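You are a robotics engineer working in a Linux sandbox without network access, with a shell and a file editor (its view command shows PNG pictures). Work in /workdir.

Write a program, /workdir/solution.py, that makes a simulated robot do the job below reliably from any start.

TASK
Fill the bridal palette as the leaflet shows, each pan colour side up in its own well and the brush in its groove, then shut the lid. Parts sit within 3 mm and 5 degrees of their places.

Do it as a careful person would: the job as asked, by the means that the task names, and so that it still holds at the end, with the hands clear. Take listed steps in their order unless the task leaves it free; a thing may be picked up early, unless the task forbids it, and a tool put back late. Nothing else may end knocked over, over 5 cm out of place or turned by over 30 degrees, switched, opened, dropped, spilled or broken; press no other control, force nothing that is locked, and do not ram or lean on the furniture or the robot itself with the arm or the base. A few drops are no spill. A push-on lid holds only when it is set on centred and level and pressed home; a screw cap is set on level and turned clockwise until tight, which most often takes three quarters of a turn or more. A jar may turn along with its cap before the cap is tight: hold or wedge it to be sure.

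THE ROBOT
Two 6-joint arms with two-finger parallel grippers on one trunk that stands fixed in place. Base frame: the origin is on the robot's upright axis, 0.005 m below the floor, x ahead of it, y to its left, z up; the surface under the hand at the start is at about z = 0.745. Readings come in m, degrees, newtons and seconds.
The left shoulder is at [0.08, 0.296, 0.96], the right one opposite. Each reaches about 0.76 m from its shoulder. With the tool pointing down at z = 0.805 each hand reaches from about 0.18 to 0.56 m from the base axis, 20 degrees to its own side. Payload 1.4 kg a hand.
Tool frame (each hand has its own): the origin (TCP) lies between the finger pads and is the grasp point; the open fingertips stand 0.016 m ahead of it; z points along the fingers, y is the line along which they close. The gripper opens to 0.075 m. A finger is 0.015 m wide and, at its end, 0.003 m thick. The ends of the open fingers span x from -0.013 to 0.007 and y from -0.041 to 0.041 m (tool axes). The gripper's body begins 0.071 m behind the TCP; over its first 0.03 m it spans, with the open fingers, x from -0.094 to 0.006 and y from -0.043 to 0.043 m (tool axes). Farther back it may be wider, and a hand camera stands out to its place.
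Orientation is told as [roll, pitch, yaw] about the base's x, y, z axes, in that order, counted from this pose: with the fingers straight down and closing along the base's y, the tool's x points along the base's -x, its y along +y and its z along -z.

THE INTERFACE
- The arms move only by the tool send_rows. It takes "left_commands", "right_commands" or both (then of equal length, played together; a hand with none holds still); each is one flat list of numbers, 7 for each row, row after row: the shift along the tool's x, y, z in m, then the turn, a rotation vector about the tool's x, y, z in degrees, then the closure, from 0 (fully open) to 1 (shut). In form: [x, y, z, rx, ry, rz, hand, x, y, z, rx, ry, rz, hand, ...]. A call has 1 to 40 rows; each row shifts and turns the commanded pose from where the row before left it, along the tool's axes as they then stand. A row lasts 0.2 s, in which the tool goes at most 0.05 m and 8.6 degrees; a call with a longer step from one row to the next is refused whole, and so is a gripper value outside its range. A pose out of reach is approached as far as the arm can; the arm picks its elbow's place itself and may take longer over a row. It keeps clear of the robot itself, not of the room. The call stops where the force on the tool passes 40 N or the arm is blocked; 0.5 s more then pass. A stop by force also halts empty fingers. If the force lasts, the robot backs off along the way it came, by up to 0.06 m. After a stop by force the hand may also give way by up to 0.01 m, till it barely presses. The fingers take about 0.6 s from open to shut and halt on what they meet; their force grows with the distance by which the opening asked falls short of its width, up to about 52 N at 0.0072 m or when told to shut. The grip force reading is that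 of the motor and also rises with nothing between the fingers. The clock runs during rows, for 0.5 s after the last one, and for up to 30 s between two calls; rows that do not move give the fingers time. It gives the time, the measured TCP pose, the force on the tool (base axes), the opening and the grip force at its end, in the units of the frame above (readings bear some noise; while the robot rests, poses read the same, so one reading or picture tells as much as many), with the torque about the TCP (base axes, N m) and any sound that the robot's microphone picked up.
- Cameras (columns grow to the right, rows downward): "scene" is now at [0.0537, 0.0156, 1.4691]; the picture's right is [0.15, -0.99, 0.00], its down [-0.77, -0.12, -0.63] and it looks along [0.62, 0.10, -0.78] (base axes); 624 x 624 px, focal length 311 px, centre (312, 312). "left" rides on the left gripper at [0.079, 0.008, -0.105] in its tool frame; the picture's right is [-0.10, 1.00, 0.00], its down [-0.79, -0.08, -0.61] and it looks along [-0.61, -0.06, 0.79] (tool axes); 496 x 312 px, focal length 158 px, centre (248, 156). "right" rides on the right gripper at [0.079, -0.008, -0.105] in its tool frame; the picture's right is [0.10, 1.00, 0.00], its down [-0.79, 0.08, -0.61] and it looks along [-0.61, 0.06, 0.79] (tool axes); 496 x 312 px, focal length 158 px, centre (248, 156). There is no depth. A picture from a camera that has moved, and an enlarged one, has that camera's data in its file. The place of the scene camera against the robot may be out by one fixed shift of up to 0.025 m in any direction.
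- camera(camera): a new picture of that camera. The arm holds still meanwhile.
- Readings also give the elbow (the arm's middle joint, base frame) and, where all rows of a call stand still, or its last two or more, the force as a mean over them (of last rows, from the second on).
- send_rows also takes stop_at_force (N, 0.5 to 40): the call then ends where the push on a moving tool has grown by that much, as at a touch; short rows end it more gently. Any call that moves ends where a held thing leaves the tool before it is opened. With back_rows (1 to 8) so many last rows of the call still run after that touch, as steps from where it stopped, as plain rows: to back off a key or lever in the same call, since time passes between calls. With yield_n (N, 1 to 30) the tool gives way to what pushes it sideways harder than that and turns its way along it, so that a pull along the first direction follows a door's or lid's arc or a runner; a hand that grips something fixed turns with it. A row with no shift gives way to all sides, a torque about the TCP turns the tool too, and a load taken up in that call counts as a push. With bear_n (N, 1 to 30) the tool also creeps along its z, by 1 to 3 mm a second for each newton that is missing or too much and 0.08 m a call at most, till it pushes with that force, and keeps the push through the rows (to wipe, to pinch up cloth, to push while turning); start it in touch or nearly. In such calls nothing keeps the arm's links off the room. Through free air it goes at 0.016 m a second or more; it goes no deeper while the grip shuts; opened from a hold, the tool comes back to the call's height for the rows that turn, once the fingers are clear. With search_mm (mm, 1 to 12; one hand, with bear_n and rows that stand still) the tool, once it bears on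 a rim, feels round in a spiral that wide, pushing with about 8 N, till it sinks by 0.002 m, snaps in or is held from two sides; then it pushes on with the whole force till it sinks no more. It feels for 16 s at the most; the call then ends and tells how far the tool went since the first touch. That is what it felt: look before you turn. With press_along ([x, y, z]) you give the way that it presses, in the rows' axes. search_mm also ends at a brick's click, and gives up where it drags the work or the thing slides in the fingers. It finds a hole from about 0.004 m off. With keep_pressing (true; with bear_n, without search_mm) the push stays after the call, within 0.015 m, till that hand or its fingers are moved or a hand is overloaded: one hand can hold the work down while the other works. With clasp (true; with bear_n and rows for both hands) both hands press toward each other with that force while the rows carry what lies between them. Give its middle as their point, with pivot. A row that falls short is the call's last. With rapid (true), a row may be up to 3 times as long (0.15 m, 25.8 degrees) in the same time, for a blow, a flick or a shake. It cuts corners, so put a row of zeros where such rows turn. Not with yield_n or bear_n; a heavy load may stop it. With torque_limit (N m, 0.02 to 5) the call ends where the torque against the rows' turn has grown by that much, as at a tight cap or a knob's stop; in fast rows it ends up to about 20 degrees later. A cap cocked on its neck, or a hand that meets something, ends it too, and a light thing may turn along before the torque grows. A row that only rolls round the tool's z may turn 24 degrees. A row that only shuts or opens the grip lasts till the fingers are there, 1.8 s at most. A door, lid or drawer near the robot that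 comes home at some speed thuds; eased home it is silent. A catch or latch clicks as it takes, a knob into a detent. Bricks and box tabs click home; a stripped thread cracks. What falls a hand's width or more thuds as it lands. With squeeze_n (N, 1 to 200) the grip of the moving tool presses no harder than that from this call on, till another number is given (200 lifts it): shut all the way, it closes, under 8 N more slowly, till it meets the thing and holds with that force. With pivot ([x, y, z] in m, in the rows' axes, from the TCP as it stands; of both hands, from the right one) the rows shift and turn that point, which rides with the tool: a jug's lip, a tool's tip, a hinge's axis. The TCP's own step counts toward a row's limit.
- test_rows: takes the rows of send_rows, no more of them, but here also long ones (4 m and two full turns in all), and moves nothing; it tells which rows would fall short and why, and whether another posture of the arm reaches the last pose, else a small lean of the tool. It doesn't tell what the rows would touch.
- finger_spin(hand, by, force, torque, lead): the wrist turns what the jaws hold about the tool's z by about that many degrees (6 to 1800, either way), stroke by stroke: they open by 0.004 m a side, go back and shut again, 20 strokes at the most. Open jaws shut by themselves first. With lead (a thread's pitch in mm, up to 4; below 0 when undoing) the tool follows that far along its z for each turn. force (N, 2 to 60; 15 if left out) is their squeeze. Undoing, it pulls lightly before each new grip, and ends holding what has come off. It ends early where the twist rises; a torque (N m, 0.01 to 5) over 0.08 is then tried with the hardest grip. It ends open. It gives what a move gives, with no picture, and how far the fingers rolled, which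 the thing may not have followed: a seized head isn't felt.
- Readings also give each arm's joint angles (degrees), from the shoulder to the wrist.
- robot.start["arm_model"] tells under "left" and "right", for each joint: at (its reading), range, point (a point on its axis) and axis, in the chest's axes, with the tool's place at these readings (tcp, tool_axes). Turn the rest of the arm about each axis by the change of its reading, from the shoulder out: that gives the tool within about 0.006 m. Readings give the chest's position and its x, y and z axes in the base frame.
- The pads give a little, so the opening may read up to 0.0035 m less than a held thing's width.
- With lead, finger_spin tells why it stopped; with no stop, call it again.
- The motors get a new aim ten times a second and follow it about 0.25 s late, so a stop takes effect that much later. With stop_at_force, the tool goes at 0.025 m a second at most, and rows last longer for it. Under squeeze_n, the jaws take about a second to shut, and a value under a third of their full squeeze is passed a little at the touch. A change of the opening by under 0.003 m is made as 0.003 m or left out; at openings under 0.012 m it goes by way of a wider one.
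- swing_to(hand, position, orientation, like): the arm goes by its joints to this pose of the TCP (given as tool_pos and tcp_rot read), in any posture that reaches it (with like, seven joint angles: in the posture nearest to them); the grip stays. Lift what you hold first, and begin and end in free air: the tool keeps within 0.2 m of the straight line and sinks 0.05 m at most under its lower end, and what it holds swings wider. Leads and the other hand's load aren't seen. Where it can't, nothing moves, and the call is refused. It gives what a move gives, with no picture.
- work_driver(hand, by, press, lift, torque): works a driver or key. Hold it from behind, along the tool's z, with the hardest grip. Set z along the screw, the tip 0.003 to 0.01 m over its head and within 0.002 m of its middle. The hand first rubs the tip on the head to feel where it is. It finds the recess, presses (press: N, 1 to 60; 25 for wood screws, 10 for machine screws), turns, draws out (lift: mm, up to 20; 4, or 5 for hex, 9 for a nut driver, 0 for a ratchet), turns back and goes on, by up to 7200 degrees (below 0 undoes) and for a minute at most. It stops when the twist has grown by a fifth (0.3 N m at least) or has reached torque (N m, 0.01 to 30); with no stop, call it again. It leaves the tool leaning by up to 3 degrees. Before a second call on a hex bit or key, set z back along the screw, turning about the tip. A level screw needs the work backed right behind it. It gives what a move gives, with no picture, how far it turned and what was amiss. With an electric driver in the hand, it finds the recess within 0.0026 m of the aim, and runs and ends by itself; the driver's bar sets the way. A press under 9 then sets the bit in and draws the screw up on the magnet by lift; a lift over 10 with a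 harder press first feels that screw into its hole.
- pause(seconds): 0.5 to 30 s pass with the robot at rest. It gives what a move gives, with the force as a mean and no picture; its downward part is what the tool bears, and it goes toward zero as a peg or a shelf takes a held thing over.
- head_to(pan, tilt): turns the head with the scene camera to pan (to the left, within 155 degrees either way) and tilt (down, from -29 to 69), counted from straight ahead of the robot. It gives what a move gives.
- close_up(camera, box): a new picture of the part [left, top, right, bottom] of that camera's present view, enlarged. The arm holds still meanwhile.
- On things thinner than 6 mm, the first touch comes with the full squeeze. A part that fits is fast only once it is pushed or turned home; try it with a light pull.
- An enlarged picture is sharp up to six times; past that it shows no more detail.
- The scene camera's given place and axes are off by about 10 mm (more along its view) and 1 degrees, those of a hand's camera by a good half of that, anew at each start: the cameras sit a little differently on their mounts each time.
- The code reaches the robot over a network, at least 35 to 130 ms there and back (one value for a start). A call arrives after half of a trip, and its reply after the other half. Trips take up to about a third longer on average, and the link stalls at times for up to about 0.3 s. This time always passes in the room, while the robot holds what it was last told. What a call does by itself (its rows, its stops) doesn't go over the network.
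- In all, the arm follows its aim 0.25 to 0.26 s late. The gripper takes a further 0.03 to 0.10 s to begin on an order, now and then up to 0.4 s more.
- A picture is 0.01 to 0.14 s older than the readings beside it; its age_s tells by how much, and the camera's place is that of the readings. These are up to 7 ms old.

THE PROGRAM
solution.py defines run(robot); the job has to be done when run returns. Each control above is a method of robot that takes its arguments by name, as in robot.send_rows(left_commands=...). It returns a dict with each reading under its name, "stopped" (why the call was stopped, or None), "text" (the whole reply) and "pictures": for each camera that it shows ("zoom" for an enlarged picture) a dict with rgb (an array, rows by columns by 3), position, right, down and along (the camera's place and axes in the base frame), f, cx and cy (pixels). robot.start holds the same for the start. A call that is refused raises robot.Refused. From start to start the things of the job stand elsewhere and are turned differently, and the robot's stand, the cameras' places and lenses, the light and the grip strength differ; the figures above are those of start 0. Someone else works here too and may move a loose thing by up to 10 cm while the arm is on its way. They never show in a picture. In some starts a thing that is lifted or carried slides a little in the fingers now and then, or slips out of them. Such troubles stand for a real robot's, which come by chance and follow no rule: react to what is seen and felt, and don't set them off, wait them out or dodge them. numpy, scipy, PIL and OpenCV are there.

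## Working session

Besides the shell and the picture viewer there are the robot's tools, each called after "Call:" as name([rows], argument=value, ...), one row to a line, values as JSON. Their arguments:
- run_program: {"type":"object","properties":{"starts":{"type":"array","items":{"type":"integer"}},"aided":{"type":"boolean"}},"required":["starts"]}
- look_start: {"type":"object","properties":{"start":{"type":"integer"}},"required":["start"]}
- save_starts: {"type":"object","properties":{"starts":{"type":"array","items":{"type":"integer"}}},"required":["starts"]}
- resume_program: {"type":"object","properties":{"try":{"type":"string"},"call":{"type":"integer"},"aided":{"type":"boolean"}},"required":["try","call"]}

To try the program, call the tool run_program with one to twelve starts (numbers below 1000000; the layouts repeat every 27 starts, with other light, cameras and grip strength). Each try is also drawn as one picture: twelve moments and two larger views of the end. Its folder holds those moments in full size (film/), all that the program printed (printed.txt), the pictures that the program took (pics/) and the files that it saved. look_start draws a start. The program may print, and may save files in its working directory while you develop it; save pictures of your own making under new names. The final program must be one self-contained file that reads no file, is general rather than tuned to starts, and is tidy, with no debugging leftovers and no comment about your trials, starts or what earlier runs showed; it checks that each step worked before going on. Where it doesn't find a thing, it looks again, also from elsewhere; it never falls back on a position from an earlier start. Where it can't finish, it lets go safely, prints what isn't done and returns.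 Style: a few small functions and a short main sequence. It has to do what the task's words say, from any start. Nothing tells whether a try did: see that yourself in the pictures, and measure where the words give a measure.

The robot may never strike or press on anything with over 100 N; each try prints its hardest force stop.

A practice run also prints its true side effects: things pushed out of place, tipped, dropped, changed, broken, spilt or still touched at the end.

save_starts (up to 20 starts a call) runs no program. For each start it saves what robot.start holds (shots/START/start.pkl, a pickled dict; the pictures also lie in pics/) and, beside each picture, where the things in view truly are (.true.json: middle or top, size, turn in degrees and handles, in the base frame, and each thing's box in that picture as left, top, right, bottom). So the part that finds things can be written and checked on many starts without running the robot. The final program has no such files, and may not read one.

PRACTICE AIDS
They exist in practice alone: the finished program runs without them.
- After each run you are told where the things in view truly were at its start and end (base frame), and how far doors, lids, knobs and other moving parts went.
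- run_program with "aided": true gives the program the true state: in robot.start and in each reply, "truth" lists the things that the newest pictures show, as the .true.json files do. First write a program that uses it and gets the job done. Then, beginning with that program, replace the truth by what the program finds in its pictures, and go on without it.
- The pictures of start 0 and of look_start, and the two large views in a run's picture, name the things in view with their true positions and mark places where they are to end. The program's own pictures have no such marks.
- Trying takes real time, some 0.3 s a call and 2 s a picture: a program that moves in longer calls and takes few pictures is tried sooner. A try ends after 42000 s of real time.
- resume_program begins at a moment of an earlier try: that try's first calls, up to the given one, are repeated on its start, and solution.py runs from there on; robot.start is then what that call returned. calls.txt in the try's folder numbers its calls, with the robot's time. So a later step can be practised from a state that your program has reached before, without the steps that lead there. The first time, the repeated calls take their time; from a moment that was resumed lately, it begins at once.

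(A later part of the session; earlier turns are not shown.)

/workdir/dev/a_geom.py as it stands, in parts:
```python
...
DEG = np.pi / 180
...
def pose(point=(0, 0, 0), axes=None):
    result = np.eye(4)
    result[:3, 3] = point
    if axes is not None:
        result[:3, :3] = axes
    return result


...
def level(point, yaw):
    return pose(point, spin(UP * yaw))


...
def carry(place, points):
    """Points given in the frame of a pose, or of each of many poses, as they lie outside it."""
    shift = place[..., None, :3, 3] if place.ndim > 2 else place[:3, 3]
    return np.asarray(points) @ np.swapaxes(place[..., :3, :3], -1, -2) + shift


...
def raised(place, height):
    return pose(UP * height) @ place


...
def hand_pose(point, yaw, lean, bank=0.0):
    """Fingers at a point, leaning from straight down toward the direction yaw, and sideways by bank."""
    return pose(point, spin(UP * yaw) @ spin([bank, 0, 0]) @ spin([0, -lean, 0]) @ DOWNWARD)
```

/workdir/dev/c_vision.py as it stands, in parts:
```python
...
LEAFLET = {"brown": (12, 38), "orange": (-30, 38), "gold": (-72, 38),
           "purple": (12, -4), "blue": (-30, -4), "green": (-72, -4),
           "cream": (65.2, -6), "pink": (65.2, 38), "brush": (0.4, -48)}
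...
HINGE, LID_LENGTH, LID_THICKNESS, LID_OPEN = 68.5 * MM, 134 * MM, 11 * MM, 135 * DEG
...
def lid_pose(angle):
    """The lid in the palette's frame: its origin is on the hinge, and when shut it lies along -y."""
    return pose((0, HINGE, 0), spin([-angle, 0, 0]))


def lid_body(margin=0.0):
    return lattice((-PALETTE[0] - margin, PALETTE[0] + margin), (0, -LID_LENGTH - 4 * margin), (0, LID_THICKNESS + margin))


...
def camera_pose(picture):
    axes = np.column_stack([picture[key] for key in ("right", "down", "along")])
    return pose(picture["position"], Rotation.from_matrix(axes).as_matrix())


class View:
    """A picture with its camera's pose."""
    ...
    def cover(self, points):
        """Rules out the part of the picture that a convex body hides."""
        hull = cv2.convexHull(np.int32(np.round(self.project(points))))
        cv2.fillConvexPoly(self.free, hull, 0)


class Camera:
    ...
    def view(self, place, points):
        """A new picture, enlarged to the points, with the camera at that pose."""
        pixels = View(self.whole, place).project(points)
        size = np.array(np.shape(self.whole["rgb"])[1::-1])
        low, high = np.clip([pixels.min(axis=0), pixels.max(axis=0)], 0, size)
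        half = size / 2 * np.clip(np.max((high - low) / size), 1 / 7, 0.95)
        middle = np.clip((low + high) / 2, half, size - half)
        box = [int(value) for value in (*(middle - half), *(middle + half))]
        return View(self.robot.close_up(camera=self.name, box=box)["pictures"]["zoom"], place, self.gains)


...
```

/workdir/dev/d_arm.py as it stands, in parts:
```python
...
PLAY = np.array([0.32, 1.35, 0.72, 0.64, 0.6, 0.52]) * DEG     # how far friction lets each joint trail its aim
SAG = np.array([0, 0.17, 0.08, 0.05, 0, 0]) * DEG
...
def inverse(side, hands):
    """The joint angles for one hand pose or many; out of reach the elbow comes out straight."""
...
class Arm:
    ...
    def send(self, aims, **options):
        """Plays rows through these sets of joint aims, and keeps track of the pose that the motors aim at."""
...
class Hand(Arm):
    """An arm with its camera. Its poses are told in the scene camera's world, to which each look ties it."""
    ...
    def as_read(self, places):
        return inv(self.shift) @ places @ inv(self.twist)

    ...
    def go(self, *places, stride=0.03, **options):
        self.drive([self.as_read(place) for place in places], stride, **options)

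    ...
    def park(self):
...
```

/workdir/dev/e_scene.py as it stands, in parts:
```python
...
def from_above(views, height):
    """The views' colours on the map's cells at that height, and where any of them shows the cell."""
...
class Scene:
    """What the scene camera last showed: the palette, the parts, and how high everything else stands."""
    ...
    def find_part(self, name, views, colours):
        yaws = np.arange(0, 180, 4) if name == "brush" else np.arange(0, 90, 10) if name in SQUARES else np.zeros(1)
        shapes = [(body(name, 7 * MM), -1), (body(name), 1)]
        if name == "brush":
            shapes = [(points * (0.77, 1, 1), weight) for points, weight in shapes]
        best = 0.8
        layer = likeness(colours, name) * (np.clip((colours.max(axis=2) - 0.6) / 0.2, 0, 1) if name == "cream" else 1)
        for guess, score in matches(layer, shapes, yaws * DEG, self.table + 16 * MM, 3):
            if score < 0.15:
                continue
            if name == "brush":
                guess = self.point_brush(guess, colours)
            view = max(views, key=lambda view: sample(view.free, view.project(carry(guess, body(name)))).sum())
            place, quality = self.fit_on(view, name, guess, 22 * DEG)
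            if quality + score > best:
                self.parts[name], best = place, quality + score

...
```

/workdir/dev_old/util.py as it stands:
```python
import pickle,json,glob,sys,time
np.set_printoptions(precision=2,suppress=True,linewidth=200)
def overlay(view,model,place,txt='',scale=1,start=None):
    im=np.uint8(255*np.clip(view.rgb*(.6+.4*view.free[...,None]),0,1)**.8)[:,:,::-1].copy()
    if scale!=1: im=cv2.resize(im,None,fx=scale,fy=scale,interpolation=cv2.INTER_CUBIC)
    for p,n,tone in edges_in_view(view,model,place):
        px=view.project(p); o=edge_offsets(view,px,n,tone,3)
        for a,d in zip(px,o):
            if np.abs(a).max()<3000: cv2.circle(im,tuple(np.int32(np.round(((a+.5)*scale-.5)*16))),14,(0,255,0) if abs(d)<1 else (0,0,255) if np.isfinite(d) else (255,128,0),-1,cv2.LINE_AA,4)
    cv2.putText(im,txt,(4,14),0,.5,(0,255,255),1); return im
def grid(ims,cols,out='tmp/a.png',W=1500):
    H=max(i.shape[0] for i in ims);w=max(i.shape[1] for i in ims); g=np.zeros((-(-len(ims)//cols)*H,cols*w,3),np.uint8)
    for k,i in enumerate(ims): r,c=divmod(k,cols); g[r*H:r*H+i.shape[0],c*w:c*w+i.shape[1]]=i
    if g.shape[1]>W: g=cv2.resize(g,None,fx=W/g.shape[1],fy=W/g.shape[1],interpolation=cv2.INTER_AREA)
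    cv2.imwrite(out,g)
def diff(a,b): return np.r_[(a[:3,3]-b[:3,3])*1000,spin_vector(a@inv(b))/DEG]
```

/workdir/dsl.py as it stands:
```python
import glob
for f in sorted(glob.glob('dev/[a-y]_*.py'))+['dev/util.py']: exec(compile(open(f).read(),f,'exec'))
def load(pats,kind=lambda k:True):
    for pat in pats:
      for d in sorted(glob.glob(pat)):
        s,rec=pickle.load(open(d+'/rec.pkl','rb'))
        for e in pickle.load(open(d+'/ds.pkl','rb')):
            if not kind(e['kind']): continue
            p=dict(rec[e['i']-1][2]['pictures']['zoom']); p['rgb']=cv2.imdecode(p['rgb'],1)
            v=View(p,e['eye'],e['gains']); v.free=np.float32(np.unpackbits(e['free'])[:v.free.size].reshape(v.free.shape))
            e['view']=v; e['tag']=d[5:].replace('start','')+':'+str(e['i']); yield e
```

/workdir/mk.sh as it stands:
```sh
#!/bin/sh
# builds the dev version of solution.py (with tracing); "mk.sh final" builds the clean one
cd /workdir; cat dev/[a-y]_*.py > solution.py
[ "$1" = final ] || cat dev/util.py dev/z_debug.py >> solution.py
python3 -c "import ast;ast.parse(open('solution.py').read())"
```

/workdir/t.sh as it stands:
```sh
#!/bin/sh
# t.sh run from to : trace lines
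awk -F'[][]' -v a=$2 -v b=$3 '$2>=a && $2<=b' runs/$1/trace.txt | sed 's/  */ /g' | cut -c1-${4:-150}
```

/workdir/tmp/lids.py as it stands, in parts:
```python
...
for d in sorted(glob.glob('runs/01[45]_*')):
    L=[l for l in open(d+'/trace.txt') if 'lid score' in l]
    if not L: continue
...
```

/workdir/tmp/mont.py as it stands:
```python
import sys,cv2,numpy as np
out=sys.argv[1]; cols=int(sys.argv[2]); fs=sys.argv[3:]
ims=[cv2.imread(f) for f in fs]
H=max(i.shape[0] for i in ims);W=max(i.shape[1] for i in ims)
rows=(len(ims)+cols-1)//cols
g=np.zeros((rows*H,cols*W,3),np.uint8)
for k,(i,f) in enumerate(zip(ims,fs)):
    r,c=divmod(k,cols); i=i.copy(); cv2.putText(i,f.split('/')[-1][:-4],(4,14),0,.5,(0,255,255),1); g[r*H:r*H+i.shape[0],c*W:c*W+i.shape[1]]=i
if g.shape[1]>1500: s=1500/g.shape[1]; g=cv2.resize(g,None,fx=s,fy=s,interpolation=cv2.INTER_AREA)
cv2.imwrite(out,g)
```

```bash
cd /workdir && rm -f tmp/a.png && R=runs/016_start1; S=runs/016_start6; python3 tmp/mont.py tmp/a.png 3 $R/d305_cream.jpg $R/d310_cream.jpg $R/d315_cream.jpg $R/d319_cream.jpg $R/d382_cream.jpg $R/d396_cream.jpg $S/d053_brown.jpg $S/d060_brown.jpg $S/d442_pink.jpg; ./t.sh 016_start6 310 345 140 | grep -v "travel\|survey" | head -24; ./t.sh 016_start6 447 482 140| grep -v "travel\|survey"; ./t.sh 016_start6 597 625 200
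```

```text
[310] PART pink
[312] part q 0.94 corr [4.6 6.4 1. 0.4 2.9 0.7] tilt 0.6 tip [-9.35 -8.42 62.03]
[314] part q 1.00 corr [ 2.4 3.3 1.6 -0.5 -0.7 -0.1] tilt 0.5 tip [-6.87 -8.04 21.81]
[317] part q 0.90 corr [-0.7 0.8 0.9 0.3 -0. 0.2] tilt 0.2 tip [-3.73 -0.78 3.44]
[322] part q 1.00 corr [-0.7 -0.7 -1.5 -0.2 0.1 -0. ] tilt 0.3 tip [-3.31 0.55 -6.04]
[326] part q 0.98 corr [-1.7 0.4 1.7 0. 0.4 -0.2] tilt 1.2 tip [-1.72 0.14 -6.92]
[326] hold 35.20 [-4.61 -0.1 -5.44] part-seat [-274.3 181.09 16.75] tilt 1.2 yaw 8.7
[326] lay_in
[328] pal q 0.67 corr [ 3.7 9.5 -1.4 1.7 -1.2 -0.6] part-seat [-5.67 -0.35 45.49] tilt 1.9 yaw -1.2
[330] part q 0.95 corr [ 2.2 -0.7 -1.1 0. -0.6 0.2] tilt 0.7 tip [-3.72 1.05 -5.83]
[330] hold 35.20 [-6.11 -0.4 -3.39] part-seat [ 0.78 2.88 22.91] tilt 0.7 yaw -0.2
[331] pal q 0.89 corr [ 0.4 0.5 0.1 -0.3 -0.3 0.3] part-seat [ 0.21 3.18 23.03] tilt 1.0 yaw 0.1
[336] pal q 0.93 corr [-1.2 0.1 -0.8 0.2 0.4 0.5] part-seat [-0.47 -2.75 8.97] tilt 11.5 yaw 0.4
[341] pal q 0.95 corr [ 2.1 0.8 1.5 -0.2 -0.3 0.1] part-seat [ 0.97 -0.48 14.93] tilt 11.2 yaw -0.6
[343] part q 0.92 corr [ 0.1 -0. 0.9 -0.5 -3.2 -0.2] tilt 2.9 tip [-3.98 0.98 -6.64]
[343] hold 35.20 [-6.61 -0.41 -4.13] part-seat [0.58 1.45 5.68] tilt 2.9 yaw -0.3
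[344] pal q 0.89 corr [ 1.5 1. -0.9 -0.1 0.1 -0.2] part-seat [-0.61 2.73 4.8 ] tilt 2.8 yaw -0.5
[447] PART brush
[449] part q 0.81 corr [11.4 -3.7 -3.9 4. -6.1 -2.3] tilt 7.3 tip [-12.16 4.43 70.93]
[451] part q 0.76 corr [-3.6 -4.2 6.1 -1.4 2.4 -0.5] tilt 4.5 tip [ 1.79 4.32 17.51]
[453] part q 0.71 corr [-0.2 -0.7 -2.1 0.5 -0.7 -0. ] tilt 5.4 tip [ 0.24 0.47 10.8 ]
[458] part q 0.69 corr [-2.4 -1. -0.2 -0.1 0.1 0.2] tilt 5.2 tip [-1.56 -0.15 -2.35]
[462] part q 0.60 corr [ 4.6 3.2 -2.8 0.9 -1.4 -0.4] tilt 7.0 tip [-4. -3.31 2.29]
[462] hold 10.70 [-4.05 0.74 3.9 ] part-seat [140.31 117.68 11.06] tilt 7.0 yaw 41.2
[462] lay_in
[464] pal q 0.67 corr [ 13.9 -28.5 -0.5 -0.7 2.8 -3.6] part-seat [28.37 15.25 36.01] tilt 3.5 yaw -3.4
[466] part q 0.68 corr [-0. -0.9 0.9 -1. 0.2 -0.4] tilt 2.2 tip [-0.04 -3.96 2.06]
[466] hold 10.70 [-3.39 0.64 2.83] part-seat [ 6.43 -0.94 14.97] tilt 2.2 yaw -0.8
[467] pal q 0.63 corr [ 3.4 -2.1 -1.1 0.1 -0.1 0. ] part-seat [ 7.88 2.79 13.91] tilt 2.0 yaw -0.7
[472] pal q 0.70 corr [ 0.8 -0.3 -1.7 -0.3 -0.4 -0.2] part-seat [-0.74 -0.1 6.06] tilt 0.4 yaw -0.1
[474] pal q 0.66 corr [-0.9 1.7 0.9 -0. -0. 0.1] part-seat [ 2.06 -3.06 0.45] tilt 0.5 yaw 0.3
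[477] let_go moved [-0.2 -0. 50.9 -0.1 -0.1 0.3] 15.50 TRUE brush [-28.3 -2.2 6. ] 164
[482] PART brush
[597] survey pal [0.338, -0.052, 0.783] -97.05 missing [] filled 9 [('brush', [0.2, -0.5], 0)] TRUE brown [ 0.1 -0.5 0. ] 0
[597] LID
[597] travel left [0.322, 0.021, 0.843] yaw -52 lean 20 strain 0.01
[599] pal q 0.56 corr [ 0.8 2.5 0.8 0.1 1.1 -0.7] 
[601] pal q 0.59 corr [-3.3 -0.2 -6. -1.4 0.3 0.4] 
[605] travel right [0.399, -0.095, 0.937] yaw 31 lean 11 strain 0.07
[607] pal q 0.58 corr [-2.3 0.8 1.6 -1.3 -0.1 -0.2] 
[609] lid [([0.344, -0.054, 0.747], -97.0, 0), 135.0] [-81. -35. -1.] [ 32. 13. 103.] 13.50 -0.10 
[618] NOTE lid score 0.32 [ 82.17 -10.04 0. 0. 0. -0. ]
[623] NOTE lid score 0.32 [ 82.17 -10.04 0. 0. 0. -0. ]
```

View /workdir/tmp/a.png

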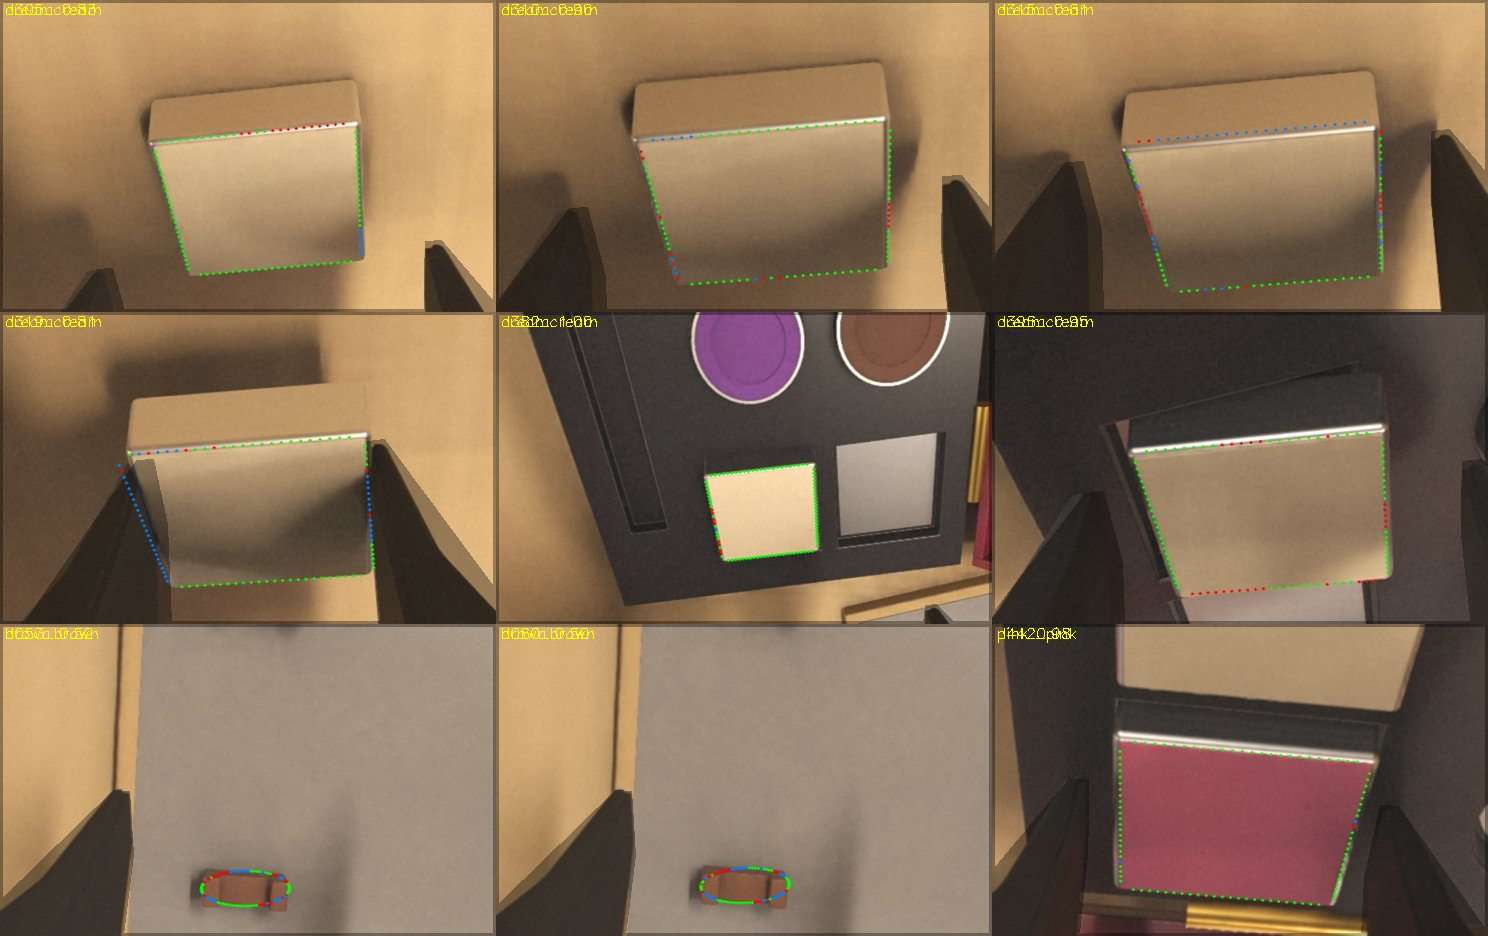

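```bash
cd /workdir && rm -f tmp/a.png && S=runs/016_start6; python3 - <<'E'
import cv2
im=cv2.imread('/workdir/runs/016_start6/d048_map.jpg'); cv2.imwrite('/workdir/tmp/m1.jpg',im[:312,60:556])
E
python3 tmp/mont.py tmp/a.png 3 tmp/m1.jpg $S/d464_pal.jpg $S/d467_pal.jpg $S/d599_pal.jpg $S/d601_pal.jpg $S/d607_pal.jpg; ./t.sh 016_start6 345 409 140 | grep "hold\|let_go" ; cat rd.py | head -12
```

```text
[346] hold 35.20 [-6.05 -0.39 -3.38] part-seat [-1.48 3.43 9.69] tilt 1.2 yaw -0.1
[368] hold 35.20 [-6.01 -0.35 -3.51] part-seat [-2.19 5.84 5.78] tilt 0.9 yaw 0.4
[371] hold 35.20 [-6.04 -0.36 -3.5 ] part-seat [-4.03 10.32 16.22] tilt 1.3 yaw 0.6
[398] hold 35.20 [-6.24 -0.37 -4.49] part-seat [-1.09 -3.03 3.29] tilt 1.5 yaw -0.7
[401] hold 35.20 [-6.26 -0.4 -3.37] part-seat [-1.75 -0.34 10.36] tilt 0.7 yaw 0.9
[404] let_go moved [-1.1 1.4 46.2 0.3 0.1 -0.2] 40.00 TRUE pink [-1.6 -4.6 10. ] 2
# python3 rd.py run side from to
import pickle,sys
s,rec=pickle.load(open(sys.argv[1]+'/rec.pkl','rb')); h=sys.argv[2]
for i in range(int(sys.argv[3])-1,int(sys.argv[4])):
    k,a,r=rec[i]
    if h+'_tool_pos' in r: print(i+1,k,r['time'],*[r[h+x] for x in('_tool_pos','_tcp_rot','_contact_force','_opening','_gripper_force')])
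```

View /workdir/tmp/a.png

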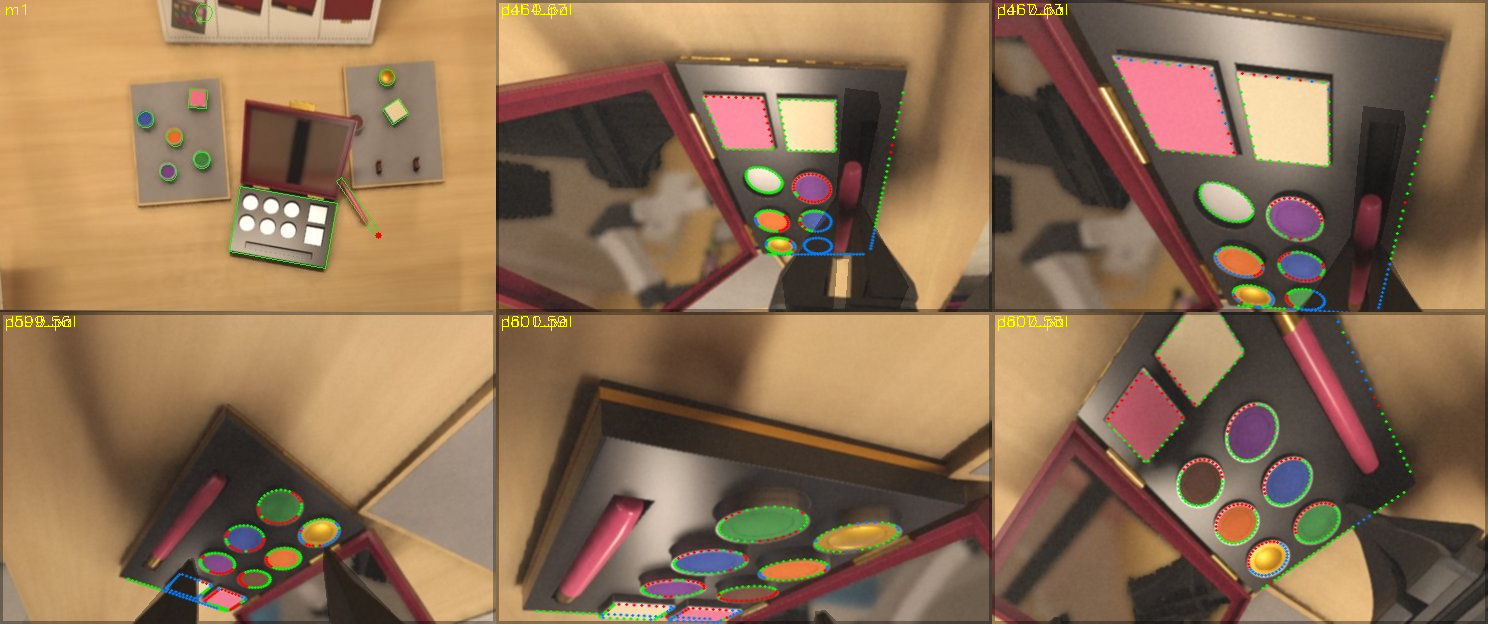

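```bash
cd /workdir && cat replay.py; cat >> dev/z_debug.py <<'E'
_se=Hand.settle; _go=Hand.go; _SE=[]
def _settle(h,t):
    log=[]
    def g(*p,**k):
        q0=h.joints; _go(h,*p,**k); q=inverse(h.side,h.as_read(t)); log.append(dict(want=(q-q0)/DEG,short=(q-h.joints)/DEG,trend=h.trend,lead=(inverse(h.side,h.aim)-h.joints)/DEG,err=(h.place-t)[:3,3]*1000,q=h.joints/DEG,i=len(_REC),side=h.side))
    h.go=g
    try: _se(h,t)
    finally: del h.go; _SE.append(log); pickle.dump(_SE,open(_OUT+'/se.pkl','wb'))
E
./mk.sh; for r in 016_start1 016_start6; do python3 replay.py runs/$r 2>&1 | tail -1; cp tmp/rp/se.pkl tmp/se_$r.pkl; done; python3 - <<'E'
import pickle,numpy as np
np.set_printoptions(precision=2,suppress=True,linewidth=200)
S=pickle.load(open('/workdir/tmp/se_016_start1.pkl','rb'))+pickle.load(open('/workdir/tmp/se_016_start6.pkl','rb'))
S=[s for s in S if s[0]['i']<380]
for k in range(4):
    E=np.array([s[k]['err'] for s in S if len(s)>k]); print(k,len(E),'xy',np.percentile(np.linalg.norm(E[:,:2],axis=1),[50,90]),'z',np.percentile(E[:,2],[10,50,90]),np.abs([s[k]['short'] for s in S if len(s)>k]).mean(0))
for s in [s for s in S if len(s)==4][5:40:9]:
    for m in s: print(m['i'],m['want'],m['short'],m['lead'],m['err'].round(1))
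    print()
E
```

```text
# python3 replay.py runs/NNN_startK : replays recorded replies through the present solution.py, output in tmp/rp
import sys,os,pickle,cv2,shutil
_OUT=os.environ.get('OUT','tmp/rp'); shutil.rmtree(_OUT,ignore_errors=True); os.makedirs(_OUT)
exec(compile(open('solution.py').read(),'solution.py','exec'))
class Replay:
    class Refused(Exception): pass
    def __init__(s,d): s.start,s.rec=pickle.load(open(d+'/rec.pkl','rb')); s.i=0
    def __getattr__(s,k):
        def f(**a):
            n,b,r=s.rec[s.i]; assert n==k and a.get('camera')==b.get('camera'),f'diverged at {s.i}'; s.i+=1
            return {**r,'pictures':{c:{**p,'rgb':cv2.imdecode(p['rgb'],1)} for c,p in r['pictures'].items()}}
        return f
if __name__=='__main__': run(Replay(sys.argv[1]))
The palette is filled and its lid is shut.
Not done: the brush is not laid in, the lid is not shut. Last trouble: the fingers do not get round the brush.cp: cannot stat 'tmp/rp/se.pkl': No such file or directory
cp: cannot stat 'tmp/rp/se.pkl': No such file or directory
Traceback (most recent call last):
  File "<stdin>", line 3, in <module>
FileNotFoundError: [Errno 2] No such file or directory: '/workdir/tmp/se_016_start1.pkl'
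```

```bash
cd /workdir && echo 'Hand.settle=_settle' >> dev/z_debug.py; ./mk.sh; for r in 016_start1 016_start6; do OUT=tmp/rp_$r python3 replay.py runs/$r >/dev/null 2>&1 & done; wait; cat > tmp/se.py <<'E'
import pickle,numpy as np,sys
np.set_printoptions(precision=2,suppress=True,linewidth=200)
S=sum((pickle.load(open(d+'/se.pkl','rb')) for d in sys.argv[2:]),[])
S=[s for s in S if s and s[0]['i']<380]
for k in range(5):
    E=np.array([s[k]['err'] for s in S if len(s)>k])
    if len(E): print(k,len(E),'xy',np.percentile(np.linalg.norm(E[:,:2],axis=1),[50,90]),'z',np.percentile(E[:,2],[10,50,90]),np.abs([s[k]['short'] for s in S if len(s)>k]).mean(0))
for s in [s for s in S if len(s)==4][5::7][:int(sys.argv[1])]:
    for m in s: print(m['i'],m['want'],m['short'],m['lead'],m['err'].round(1))
    print()
E
python3 tmp/se.py 5 tmp/rp_016* | sed 's/  */ /g'
```

```text
0 67 xy [1.39 2.64] z [-2.22 0.54 1.97] [0.11 0.16 0.23 0.26 0.12 0.11]
1 63 xy [1.03 1.95] z [-2.07 -0.38 1.1 ] [0.07 0.11 0.19 0.17 0.11 0.09]
2 54 xy [1.31 1.96] z [-1.76 0.07 1.72] [0.07 0.11 0.24 0.2 0.07 0.09]
3 49 xy [1.1 2.31] z [-1.6 -0.24 1.13] [0.07 0.09 0.23 0.17 0.07 0.08]
121 [ 0.45 2.83 -2.86 1.22 0.51 0.44] [-0.01 0.21 -0.05 -0.03 -0.03 -0.04] [ 0.33 1.33 -1.08 0.65 0.53 0.49] [ 0.3 -0.2 1.6]
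122 [-0.01 0.21 -0.05 -0.03 -0.03 -0.04] [ 0.01 -0.09 0.83 -0.11 0.08 0.05] [ 0.22 1.24 -0.3 -0.01 0.08 -0.06] [ 2.7 -2.7 3.1]
123 [ 0.01 -0.09 0.83 -0.11 0.08 0.05] [ 0. 0.11 0.65 -0.02 -0.07 -0.15] [ 0.31 -1.63 1.05 -0.58 0.5 0.36] [ 2.6 -3. 4.1]
124 [ 0. 0.11 0.65 -0.02 -0.07 -0.15] [ 0.03 -0.16 -0.19 0.06 0.13 0.02] [ 0.35 1.11 0.62 -0.5 -0.42 -0.46] [-0.9 1.1 -2.3]

239 [-0.03 2.17 0.31 -2.34 0.13 -0.24] [ 0.03 -0.06 -0.38 0.56 -0.07 0.1 ] [-0.28 0.86 0.4 -0.46 0.56 -0.41] [-0.7 -0.4 -1.3]
240 [ 0.03 -0.06 -0.38 0.56 -0.07 0.1 ] [-0.03 0.1 0.14 0.1 0.09 0.06] [-0.02 -1.15 -0.7 0.71 -0.33 0.61] [2. 0.2 1.1]
241 [-0.03 0.1 0.14 0.1 0.09 0.06] [-0.02 -0.02 -0.22 0.04 -0.16 -0.34] [-0.27 0.89 0.23 0.75 0.43 0.28] [-1.6 0. -0.8]
242 [-0.02 -0.02 -0.22 0.04 -0.16 -0.34] [ 0.05 0.01 0.34 -0.43 -0.03 -0.18] [-0.26 0.2 -0.44 0.31 -0.45 -0.66] [ 0.7 -0.3 1. ]

325 [ -0.07 11.96 -20.36 21.14 -1.11 -1.84] [ 0.19 0.25 -0.33 0.44 -0.28 -0.29] [-0.11 1.41 -1.06 1.04 -0.67 -0.86] [-1.1 -1.9 0.5]
326 [ 0.19 0.25 -0.33 0.44 -0.28 -0.29] [-0.03 0.14 -0.15 -0.09 0.02 0.06] [ 0.15 1.53 -1.19 0.92 -0.62 -0.78] [-0.4 0.8 0.5]
327 [-0.03 0.14 -0.15 -0.09 0.02 0.06] [ 0.06 -0.2 0.51 -0.14 0.02 0.12] [ 0.06 1.3 -0.65 -0.7 -0.2 0.26] [ 1. -1.7 0.4]
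328 [ 0.06 -0.2 0.51 -0.14 0.02 0.12] [-0.08 0.03 0.32 0.05 -0.06 -0.05] [ 0.12 -1.44 0.98 -0.62 0.02 0.33] [ 2. -1.3 1.4]

95 [-0.42 0.48 2.24 -3.16 -0.2 -0.23] [-0.19 -0.19 -0.32 0.42 0. 0.05] [-0.41 1.06 0.38 -0.5 -0.59 -0.45] [ 0.7 1.6 -2.7]
96 [-0.19 -0.19 -0.32 0.42 0. 0.05] [ 0.13 -0.02 0.24 -0.13 0.13 -0.04] [-0.26 -1.52 -0.67 0.51 -0.38 0.25] [ 0.1 -1.1 0.9]
97 [ 0.13 -0.02 0.24 -0.13 0.13 -0.04] [-0.11 -0.04 0.28 -0.17 -0.16 0.02] [ 0.04 -1.56 0.75 -0.75 0.44 -0.36] [ 0.9 -0.4 0.9]
98 [-0.11 -0.04 0.28 -0.17 -0.16 0.02] [ 0.1 -0.06 -0.04 -0.01 0.07 -0.05] [-0.22 -1.61 0.68 -0.72 -0.45 -0.07] [-0.7 -0. -0.6]

203 [ 0.13 0.92 0.13 -1.71 0.28 -0.04] [-0.19 0.41 -0.25 0.17 -0.14 -0.06] [ 0.12 1.47 0.17 -0.6 0.53 -0.19] [1. 1.1 2.4]
204 [-0.19 0.41 -0.25 0.17 -0.14 -0.06] [ 0.08 0.13 0.03 -0.02 0.05 -0.08] [-0.33 1.56 -0.58 0.53 -0.61 -0.56] [ 0.5 -0.6 1.3]
205 [ 0.08 0.13 0.03 -0.02 0.05 -0.08] [-0.1 -0.21 -0.13 0.07 -0.11 0.03] [ 0.05 1.34 -0.26 0.17 0.26 -0.52] [-1.1 0.8 -2.3]
206 [-0.1 -0.21 -0.13 0.07 -0.11 0.03] [ 0.05 -0.07 0.1 -0.19 0.05 -0.12] [-0.3 -1.62 -0.5 0.34 -0.6 -0.17] [-0.5 -0.1 -0.2]
```

```bash
cd /workdir && cat dev/a_geom.py dev/c_vision.py dev/d_arm.py > solution.py && cat >> solution.py <<'E'

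def run(robot):
    import pickle
    np.set_printoptions(precision=2,suppress=True)
    h=Hand(robot,'right'); h.park(); rng=np.random.default_rng(1); R={}
    def joint_approach(t,up,shares,hold=1):
        q=inverse(h.side,t); b=inverse(h.side,raised(t,up))-q; b=np.where(b<0,-1,1)*np.maximum(np.abs(b),np.array([.4,1,1,1,.7,.7])*DEG); b[[0,4,5]]=np.abs(b[[0,4,5]])*(1,-1,1); s=np.sign(b)
        h.send([q+b+s*PLAY-SAG]*2+[q+b*k-s*PLAY-SAG for k in shares]+[q-s*PLAY-SAG]*hold); h.trend=-s
    S={'up8':lambda t:h.go(raised(t,.008),t,stride=.008),'up8slow':lambda t:h.go(raised(t,.008),t,stride=.002),
       'jfast':lambda t:joint_approach(t,.008,(1,0)),'jmid':lambda t:joint_approach(t,.008,(1,.66,.33,0)),'jstep':lambda t:joint_approach(t,.008,(0,)),'jslow':lambda t:joint_approach(t,.008,np.linspace(1,0,8))}
    for n in range(10):
        t=hand_pose((rng.uniform(.33,.42),rng.uniform(-.15,.05),.83),rng.uniform(0,60)*DEG,rng.uniform(15,28)*DEG)
        for name,f in S.items():
            h.go(pose((*rng.uniform(-.006,.006,2),.015))@t); lead=np.zeros(3); E=[]
            for k in range(4):
                f(pose(lead)@t); e=(h.place-t)[:3,3]; lead-=e*(1 if k==0 else .6); E.append(e*1000)
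            R.setdefault(name,[]).append(E)
    for name,E in R.items():
        E=np.array(E); print(name,'xy rms',np.sqrt((E[...,:2]**2).sum(-1).mean(0)),'z rms',np.sqrt((E[...,2]**2).mean(0)),'z mean',E[:,0,2].mean().round(2))
E
```

```text
(no output)
```

Call:
run_program(starts=[2], aided=true)

```text
start 2: the program ran to its end; ended at 628 s after 302 calls; force stops 0; side effects: none; picture: runs/017_start2/film.png
truly, at the start (base frame, m): bridal palette middle [0.55, -0.003, 0.758], turned -88.0 degrees; eyeshadow pan middle [0.69, -0.223, 0.764], turned 65.0 degrees; eyeshadow pan middle [0.63, 0.277, 0.764], turned -179.0 degrees; eyeshadow pan middle [0.522, -0.33, 0.764], turned 71.0 degrees; eyeshadow pan middle [0.577, 0.146, 0.764], turned -150.0 degrees; eyeshadow pan middle [0.555, 0.257, 0.764], turned -70.0 degrees; eyeshadow pan middle [0.512, 0.146, 0.764], turned -47.0 degrees; blusher pan middle [0.663, 0.192, 0.764], turned -16.0 degrees; highlighter pan middle [0.605, -0.261, 0.764], turned 72.0 degrees; eyeshadow brush middle [0.537, -0.215, 0.763], turned 87.0 degrees; brush board middle [0.594, -0.242, 0.76], turned -92.0 degrees
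truly, at the end (base frame, m): bridal palette middle [0.55, -0.003, 0.758], turned -88.0 degrees; eyeshadow pan middle [0.69, -0.223, 0.764], turned 65.0 degrees; eyeshadow pan middle [0.63, 0.277, 0.764], turned -179.0 degrees; eyeshadow pan middle [0.577, 0.146, 0.764], turned -150.0 degrees; eyeshadow pan middle [0.555, 0.257, 0.764], turned -70.0 degrees; eyeshadow pan middle [0.512, 0.146, 0.764], turned -47.0 degrees; blusher pan middle [0.663, 0.192, 0.764], turned -16.0 degrees; highlighter pan middle [0.605, -0.261, 0.764], turned 72.0 degrees; eyeshadow brush middle [0.537, -0.215, 0.763], turned 87.0 degrees; pan board middle [0.572, 0.214, 0.754], turned -91.0 degrees; palette lid middle [0.674, 0.001, 0.808], turned to 135.0 degrees (shut 0.0, open 135.0); brush board middle [0.594, -0.242, 0.76], turned -92.0 degrees
truly, parts that move: palette lid turns from 0 (shut) to 135 (open) degrees: 135 at the start, 135 to 135 on the way, 135 at the end
up8 xy rms [1.54 1.86 1.87 1.72] z rms [0.98 1.43 1.33 1.65] z mean 0.13
up8slow xy rms [0.94 1.92 1.28 0.94] z rms [0.85 1.22 1.17 0.7 ] z mean -0.04
jfast xy rms [2.08 1.73 1.43 1.71] z rms [1.5  1.16 1.17 1.62] z mean -1.09
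jmid xy rms [0.95 1.51 1.56 1.41] z rms [1.44 1.35 1.13 1.42] z mean -0.69
jstep xy rms [3.15 2.49 1.9  2.32] z rms [3.   2.8  1.94 1.65] z mean -2.71
jslow xy rms [1.01 1.2  1.07 0.75] z rms [0.76 1.35 0.61 0.62] z mean -0.19
```

```bash
cd /workdir && cat dev/a_geom.py dev/c_vision.py dev/d_arm.py > solution.py && cat >> solution.py <<'E'

def run(robot):
    np.set_printoptions(precision=2,suppress=True)
    h=Hand(robot,'left'); h.park(); rng=np.random.default_rng(1); R={}
    def creep(t,n,k=1.0,dead=0):
        q=inverse(h.side,t); d=q-h.joints; h.trend=np.sign(d)*(np.abs(d)>dead*DEG); a=inverse(h.side,h.aim); b=q+h.trend*PLAY*k-SAG
        h.send([b+(a-b)*s**2 for s in np.linspace(1,0,n+1)[1:]])
    def ease(t,up,n):
        h.go(*[raised(t,up*s**2) for s in np.linspace(1,0,n)],stride=.005)
    S={'up8s2':lambda t:h.go(raised(t,.008),t,stride=.002),'up5e8':lambda t:ease(t,.005,8),'up8e14':lambda t:ease(t,.008,14),
       'creep8':lambda t:creep(t,8),'creep14':lambda t:creep(t,14),'creep14k':lambda t:creep(t,14,1.1),'creep10dead':lambda t:creep(t,10,1.05,.08)}
    for n in range(12):
        t=hand_pose((rng.uniform(.33,.44),-rng.uniform(-.15,.08),.83),-rng.uniform(0,60)*DEG,rng.uniform(18,28)*DEG)
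        for name,f in S.items():
            h.go(pose((*rng.uniform(-.006,.006,2),.015))@t); E=[]
            for k in range(3):
                u=pose(rng.normal(0,.0006,3))@t; f(u); E.append((h.place-u)[:3,3]*1000)
            R.setdefault(name,[]).append(E)
    for name,E in R.items():
        E=np.array(E); print(name,'xy rms',np.sqrt((E[...,:2]**2).sum(-1).mean(0)),'z rms',np.sqrt((E[...,2]**2).mean(0)),'z mean',E[:,0,2].mean().round(2))
E
```

```text
(no output)
```

Call:
run_program(starts=[6], aided=true)

```text
start 6: the program ran to its end; ended at 925 s after 338 calls; force stops 0; side effects: none; picture: runs/018_start6/film.png
truly, at the start (base frame, m): bridal palette middle [0.547, -0.046, 0.747], turned 3.0 degrees; eyeshadow pan middle [0.651, -0.274, 0.753], turned -143.0 degrees; eyeshadow pan middle [0.528, 0.149, 0.753], turned 14.0 degrees; eyeshadow pan middle [0.558, -0.21, 0.753], turned 5.0 degrees; eyeshadow pan middle [0.483, 0.095, 0.753], turned 176.0 degrees; eyeshadow pan middle [0.563, 0.208, 0.753], turned 104.0 degrees; eyeshadow pan middle [0.459, 0.162, 0.753], turned -77.0 degrees; blusher pan middle [0.606, 0.104, 0.753], turned -91.0 degrees; highlighter pan middle [0.582, -0.292, 0.753], turned 35.0 degrees; eyeshadow brush middle [0.421, -0.202, 0.745], turned 32.0 degrees; palette lid middle [0.54, 0.078, 0.797], turned to 135.0 degrees (shut 0.0, open 135.0); pan board middle [0.527, 0.142, 0.743], turned -85.0 degrees; brush board middle [0.566, -0.292, 0.75], turned -85.0 degrees
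truly, at the end (base frame, m): bridal palette middle [0.544, -0.038, 0.747], turned -3.0 degrees; eyeshadow pan middle [0.651, -0.274, 0.753], turned -143.0 degrees; eyeshadow pan middle [0.528, 0.149, 0.753], turned 14.0 degrees; eyeshadow pan middle [0.558, -0.21, 0.753], turned 5.0 degrees; eyeshadow pan middle [0.483, 0.095, 0.753], turned 176.0 degrees; eyeshadow pan middle [0.563, 0.208, 0.753], turned 104.0 degrees; eyeshadow pan middle [0.459, 0.162, 0.753], turned -77.0 degrees; blusher pan middle [0.606, 0.104, 0.753], turned -91.0 degrees; highlighter pan middle [0.582, -0.292, 0.753], turned 35.0 degrees; eyeshadow brush middle [0.421, -0.202, 0.745], turned 32.0 degrees; palette lid middle [0.551, 0.086, 0.797], turned to 135.0 degrees (shut 0.0, open 135.0); pan board middle [0.527, 0.142, 0.743], turned -85.0 degrees; brush board middle [0.566, -0.292, 0.75], turned -85.0 degrees
truly, parts that move: palette lid turns from 0 (shut) to 135 (open) degrees: 135 at the start, 135 to 135 on the way, 135 at the end
up8s2 xy rms [1.34 1.63 1.53] z rms [1.16 1.05 1.32] z mean 0.13
up5e8 xy rms [1.37 1.68 1.83] z rms [1.41 1.87 1.92] z mean -0.14
up8e14 xy rms [1.25 1.38 1.57] z rms [1.01 1.45 1.51] z mean 0.02
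creep8 xy rms [1.46 1.16 1.81] z rms [1.21 1.24 1.29] z mean 0.12
creep14 xy rms [1.34 1.15 1.4 ] z rms [1.13 1.36 1.4 ] z mean -0.78
creep14k xy rms [1.53 1.38 1.48] z rms [2.5  1.77 1.59] z mean -2.31
creep10dead xy rms [1.35 1.19 1.16] z rms [1.94 1.35 1.5 ] z mean -1.03
```

```bash
cd /workdir && cat > tmp/fpart.py <<'E'
# scores of true and false scene detections on recorded surveys
import sys; sys.path.insert(0,'.')
exec(open('dsl.py').read())
src=open('dev/e_scene.py').read().replace("            if quality + score > best:","            LOG.append((name,place,score,quality))\n            if quality + score > best:"); exec(src)
def pic(r): p=dict(r['pictures']['zoom']); p['rgb']=cv2.imdecode(p['rgb'],1); return p
T={};F={}
for d in sum((sorted(glob.glob(a)) for a in sys.argv[1:]),[]):
    s,rec=pickle.load(open(d+'/rec.pkl','rb'))
    class R: start=s
    sc=Scene(R)
    for l in [l for l in open(d+'/trace.txt') if ' survey ' in l][:2]:
        i=int(l[1:l.index(']')]); j=i-1
        while rec[j-1][0]=='close_up' and rec[j-1][1]['camera']=='scene': j-=1
        w=l.split('pal')[1].replace('[',' ').replace(']',' ').replace(',',' ').split(); P=level(np.array(w[:3],float),float(w[3])*DEG); sc.table=P[2,3]-.016
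        vs=[View(p,camera_pose(p),sc.camera.gains) for p in (pic(rec[j][2]),pic(rec[j+1][2]))]
        for v in vs: v.cover(carry(P@lid_pose(LID_OPEN),lid_body(.004)))
        C=np.array([x['centre'] for k in(j,j+1) for x in rec[k][2]['truth'] if x['name'].endswith((' pan','w brush'))]); t=[x for k in(j,j+1) for x in rec[k][2]['truth'] if x['name']=='bridal palette'][0]
        for n in LEAFLET:
            LOG=[]; sc.find_part(n,vs,from_above(vs,P[2,3])[0]); LOG.sort(key=lambda x:-x[2]-x[3])
            for r,(n,p,a,q) in enumerate(LOG):
                ok=r==0 and norm((C-t['centre']+P[:3,3]-p[:3,3])[:,:2],axis=1).min()<.03
                (T if ok else F).setdefault(n,[]).append((round(float(a+q),2),round(float(a),2),round(float(p[0,3]),2)))
for n in LEAFLET: print(n,'T',sorted(T.get(n,[]))[:4],'F',sorted(F.get(n,[]))[-3:])
E
python3 tmp/fpart.py 'runs/01[1456]_*'
```

```text
brown T [(1.34, 0.38, 0.49), (1.42, 0.55, 0.48), (1.75, 0.76, 0.49), (1.75, 0.76, 0.49)] F [(1.25, 0.44, 0.71), (1.27, 0.44, 0.71), (1.27, 0.44, 0.71)]
orange T [(1.54, 0.63, 0.54), (1.6, 0.64, 0.47), (1.61, 0.63, 0.52), (1.63, 0.63, 0.45)] F []
gold T [(1.19, 0.55, 0.49), (1.19, 0.62, 0.42), (1.22, 0.62, 0.42), (1.26, 0.62, 0.42)] F []
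purple T [(1.58, 0.71, 0.44), (1.6, 0.71, 0.44), (1.6, 0.71, 0.44), (1.6, 0.71, 0.44)] F []
blue T [(1.61, 0.7, 0.61), (1.64, 0.71, 0.59), (1.64, 0.71, 0.59), (1.65, 0.69, 0.56)] F []
green T [(1.66, 0.73, 0.41), (1.67, 0.74, 0.41), (1.68, 0.74, 0.41), (1.69, 0.76, 0.52)] F []
cream T [(1.5, 0.52, 0.62), (1.66, 0.68, 0.62), (1.67, 0.67, 0.66), (1.67, 0.67, 0.66)] F [(1.26, 0.55, 0.67), (1.31, 0.5, 0.67), (1.56, 0.56, 0.78)]
pink T [(1.84, 0.84, 0.52), (1.84, 0.84, 0.52), (1.84, 0.84, 0.52), (1.84, 0.84, 0.57)] F [(1.18, 0.49, 0.76), (1.21, 0.51, 0.76), (1.24, 0.54, 0.76)]
brush T [(1.38, 0.69, 0.5), (1.38, 0.82, 0.41), (1.39, 0.81, 0.41), (1.4, 0.79, 0.65)] F [(1.31, 0.71, 0.57), (1.33, 0.71, 0.57), (1.37, 0.81, 0.38)]
```

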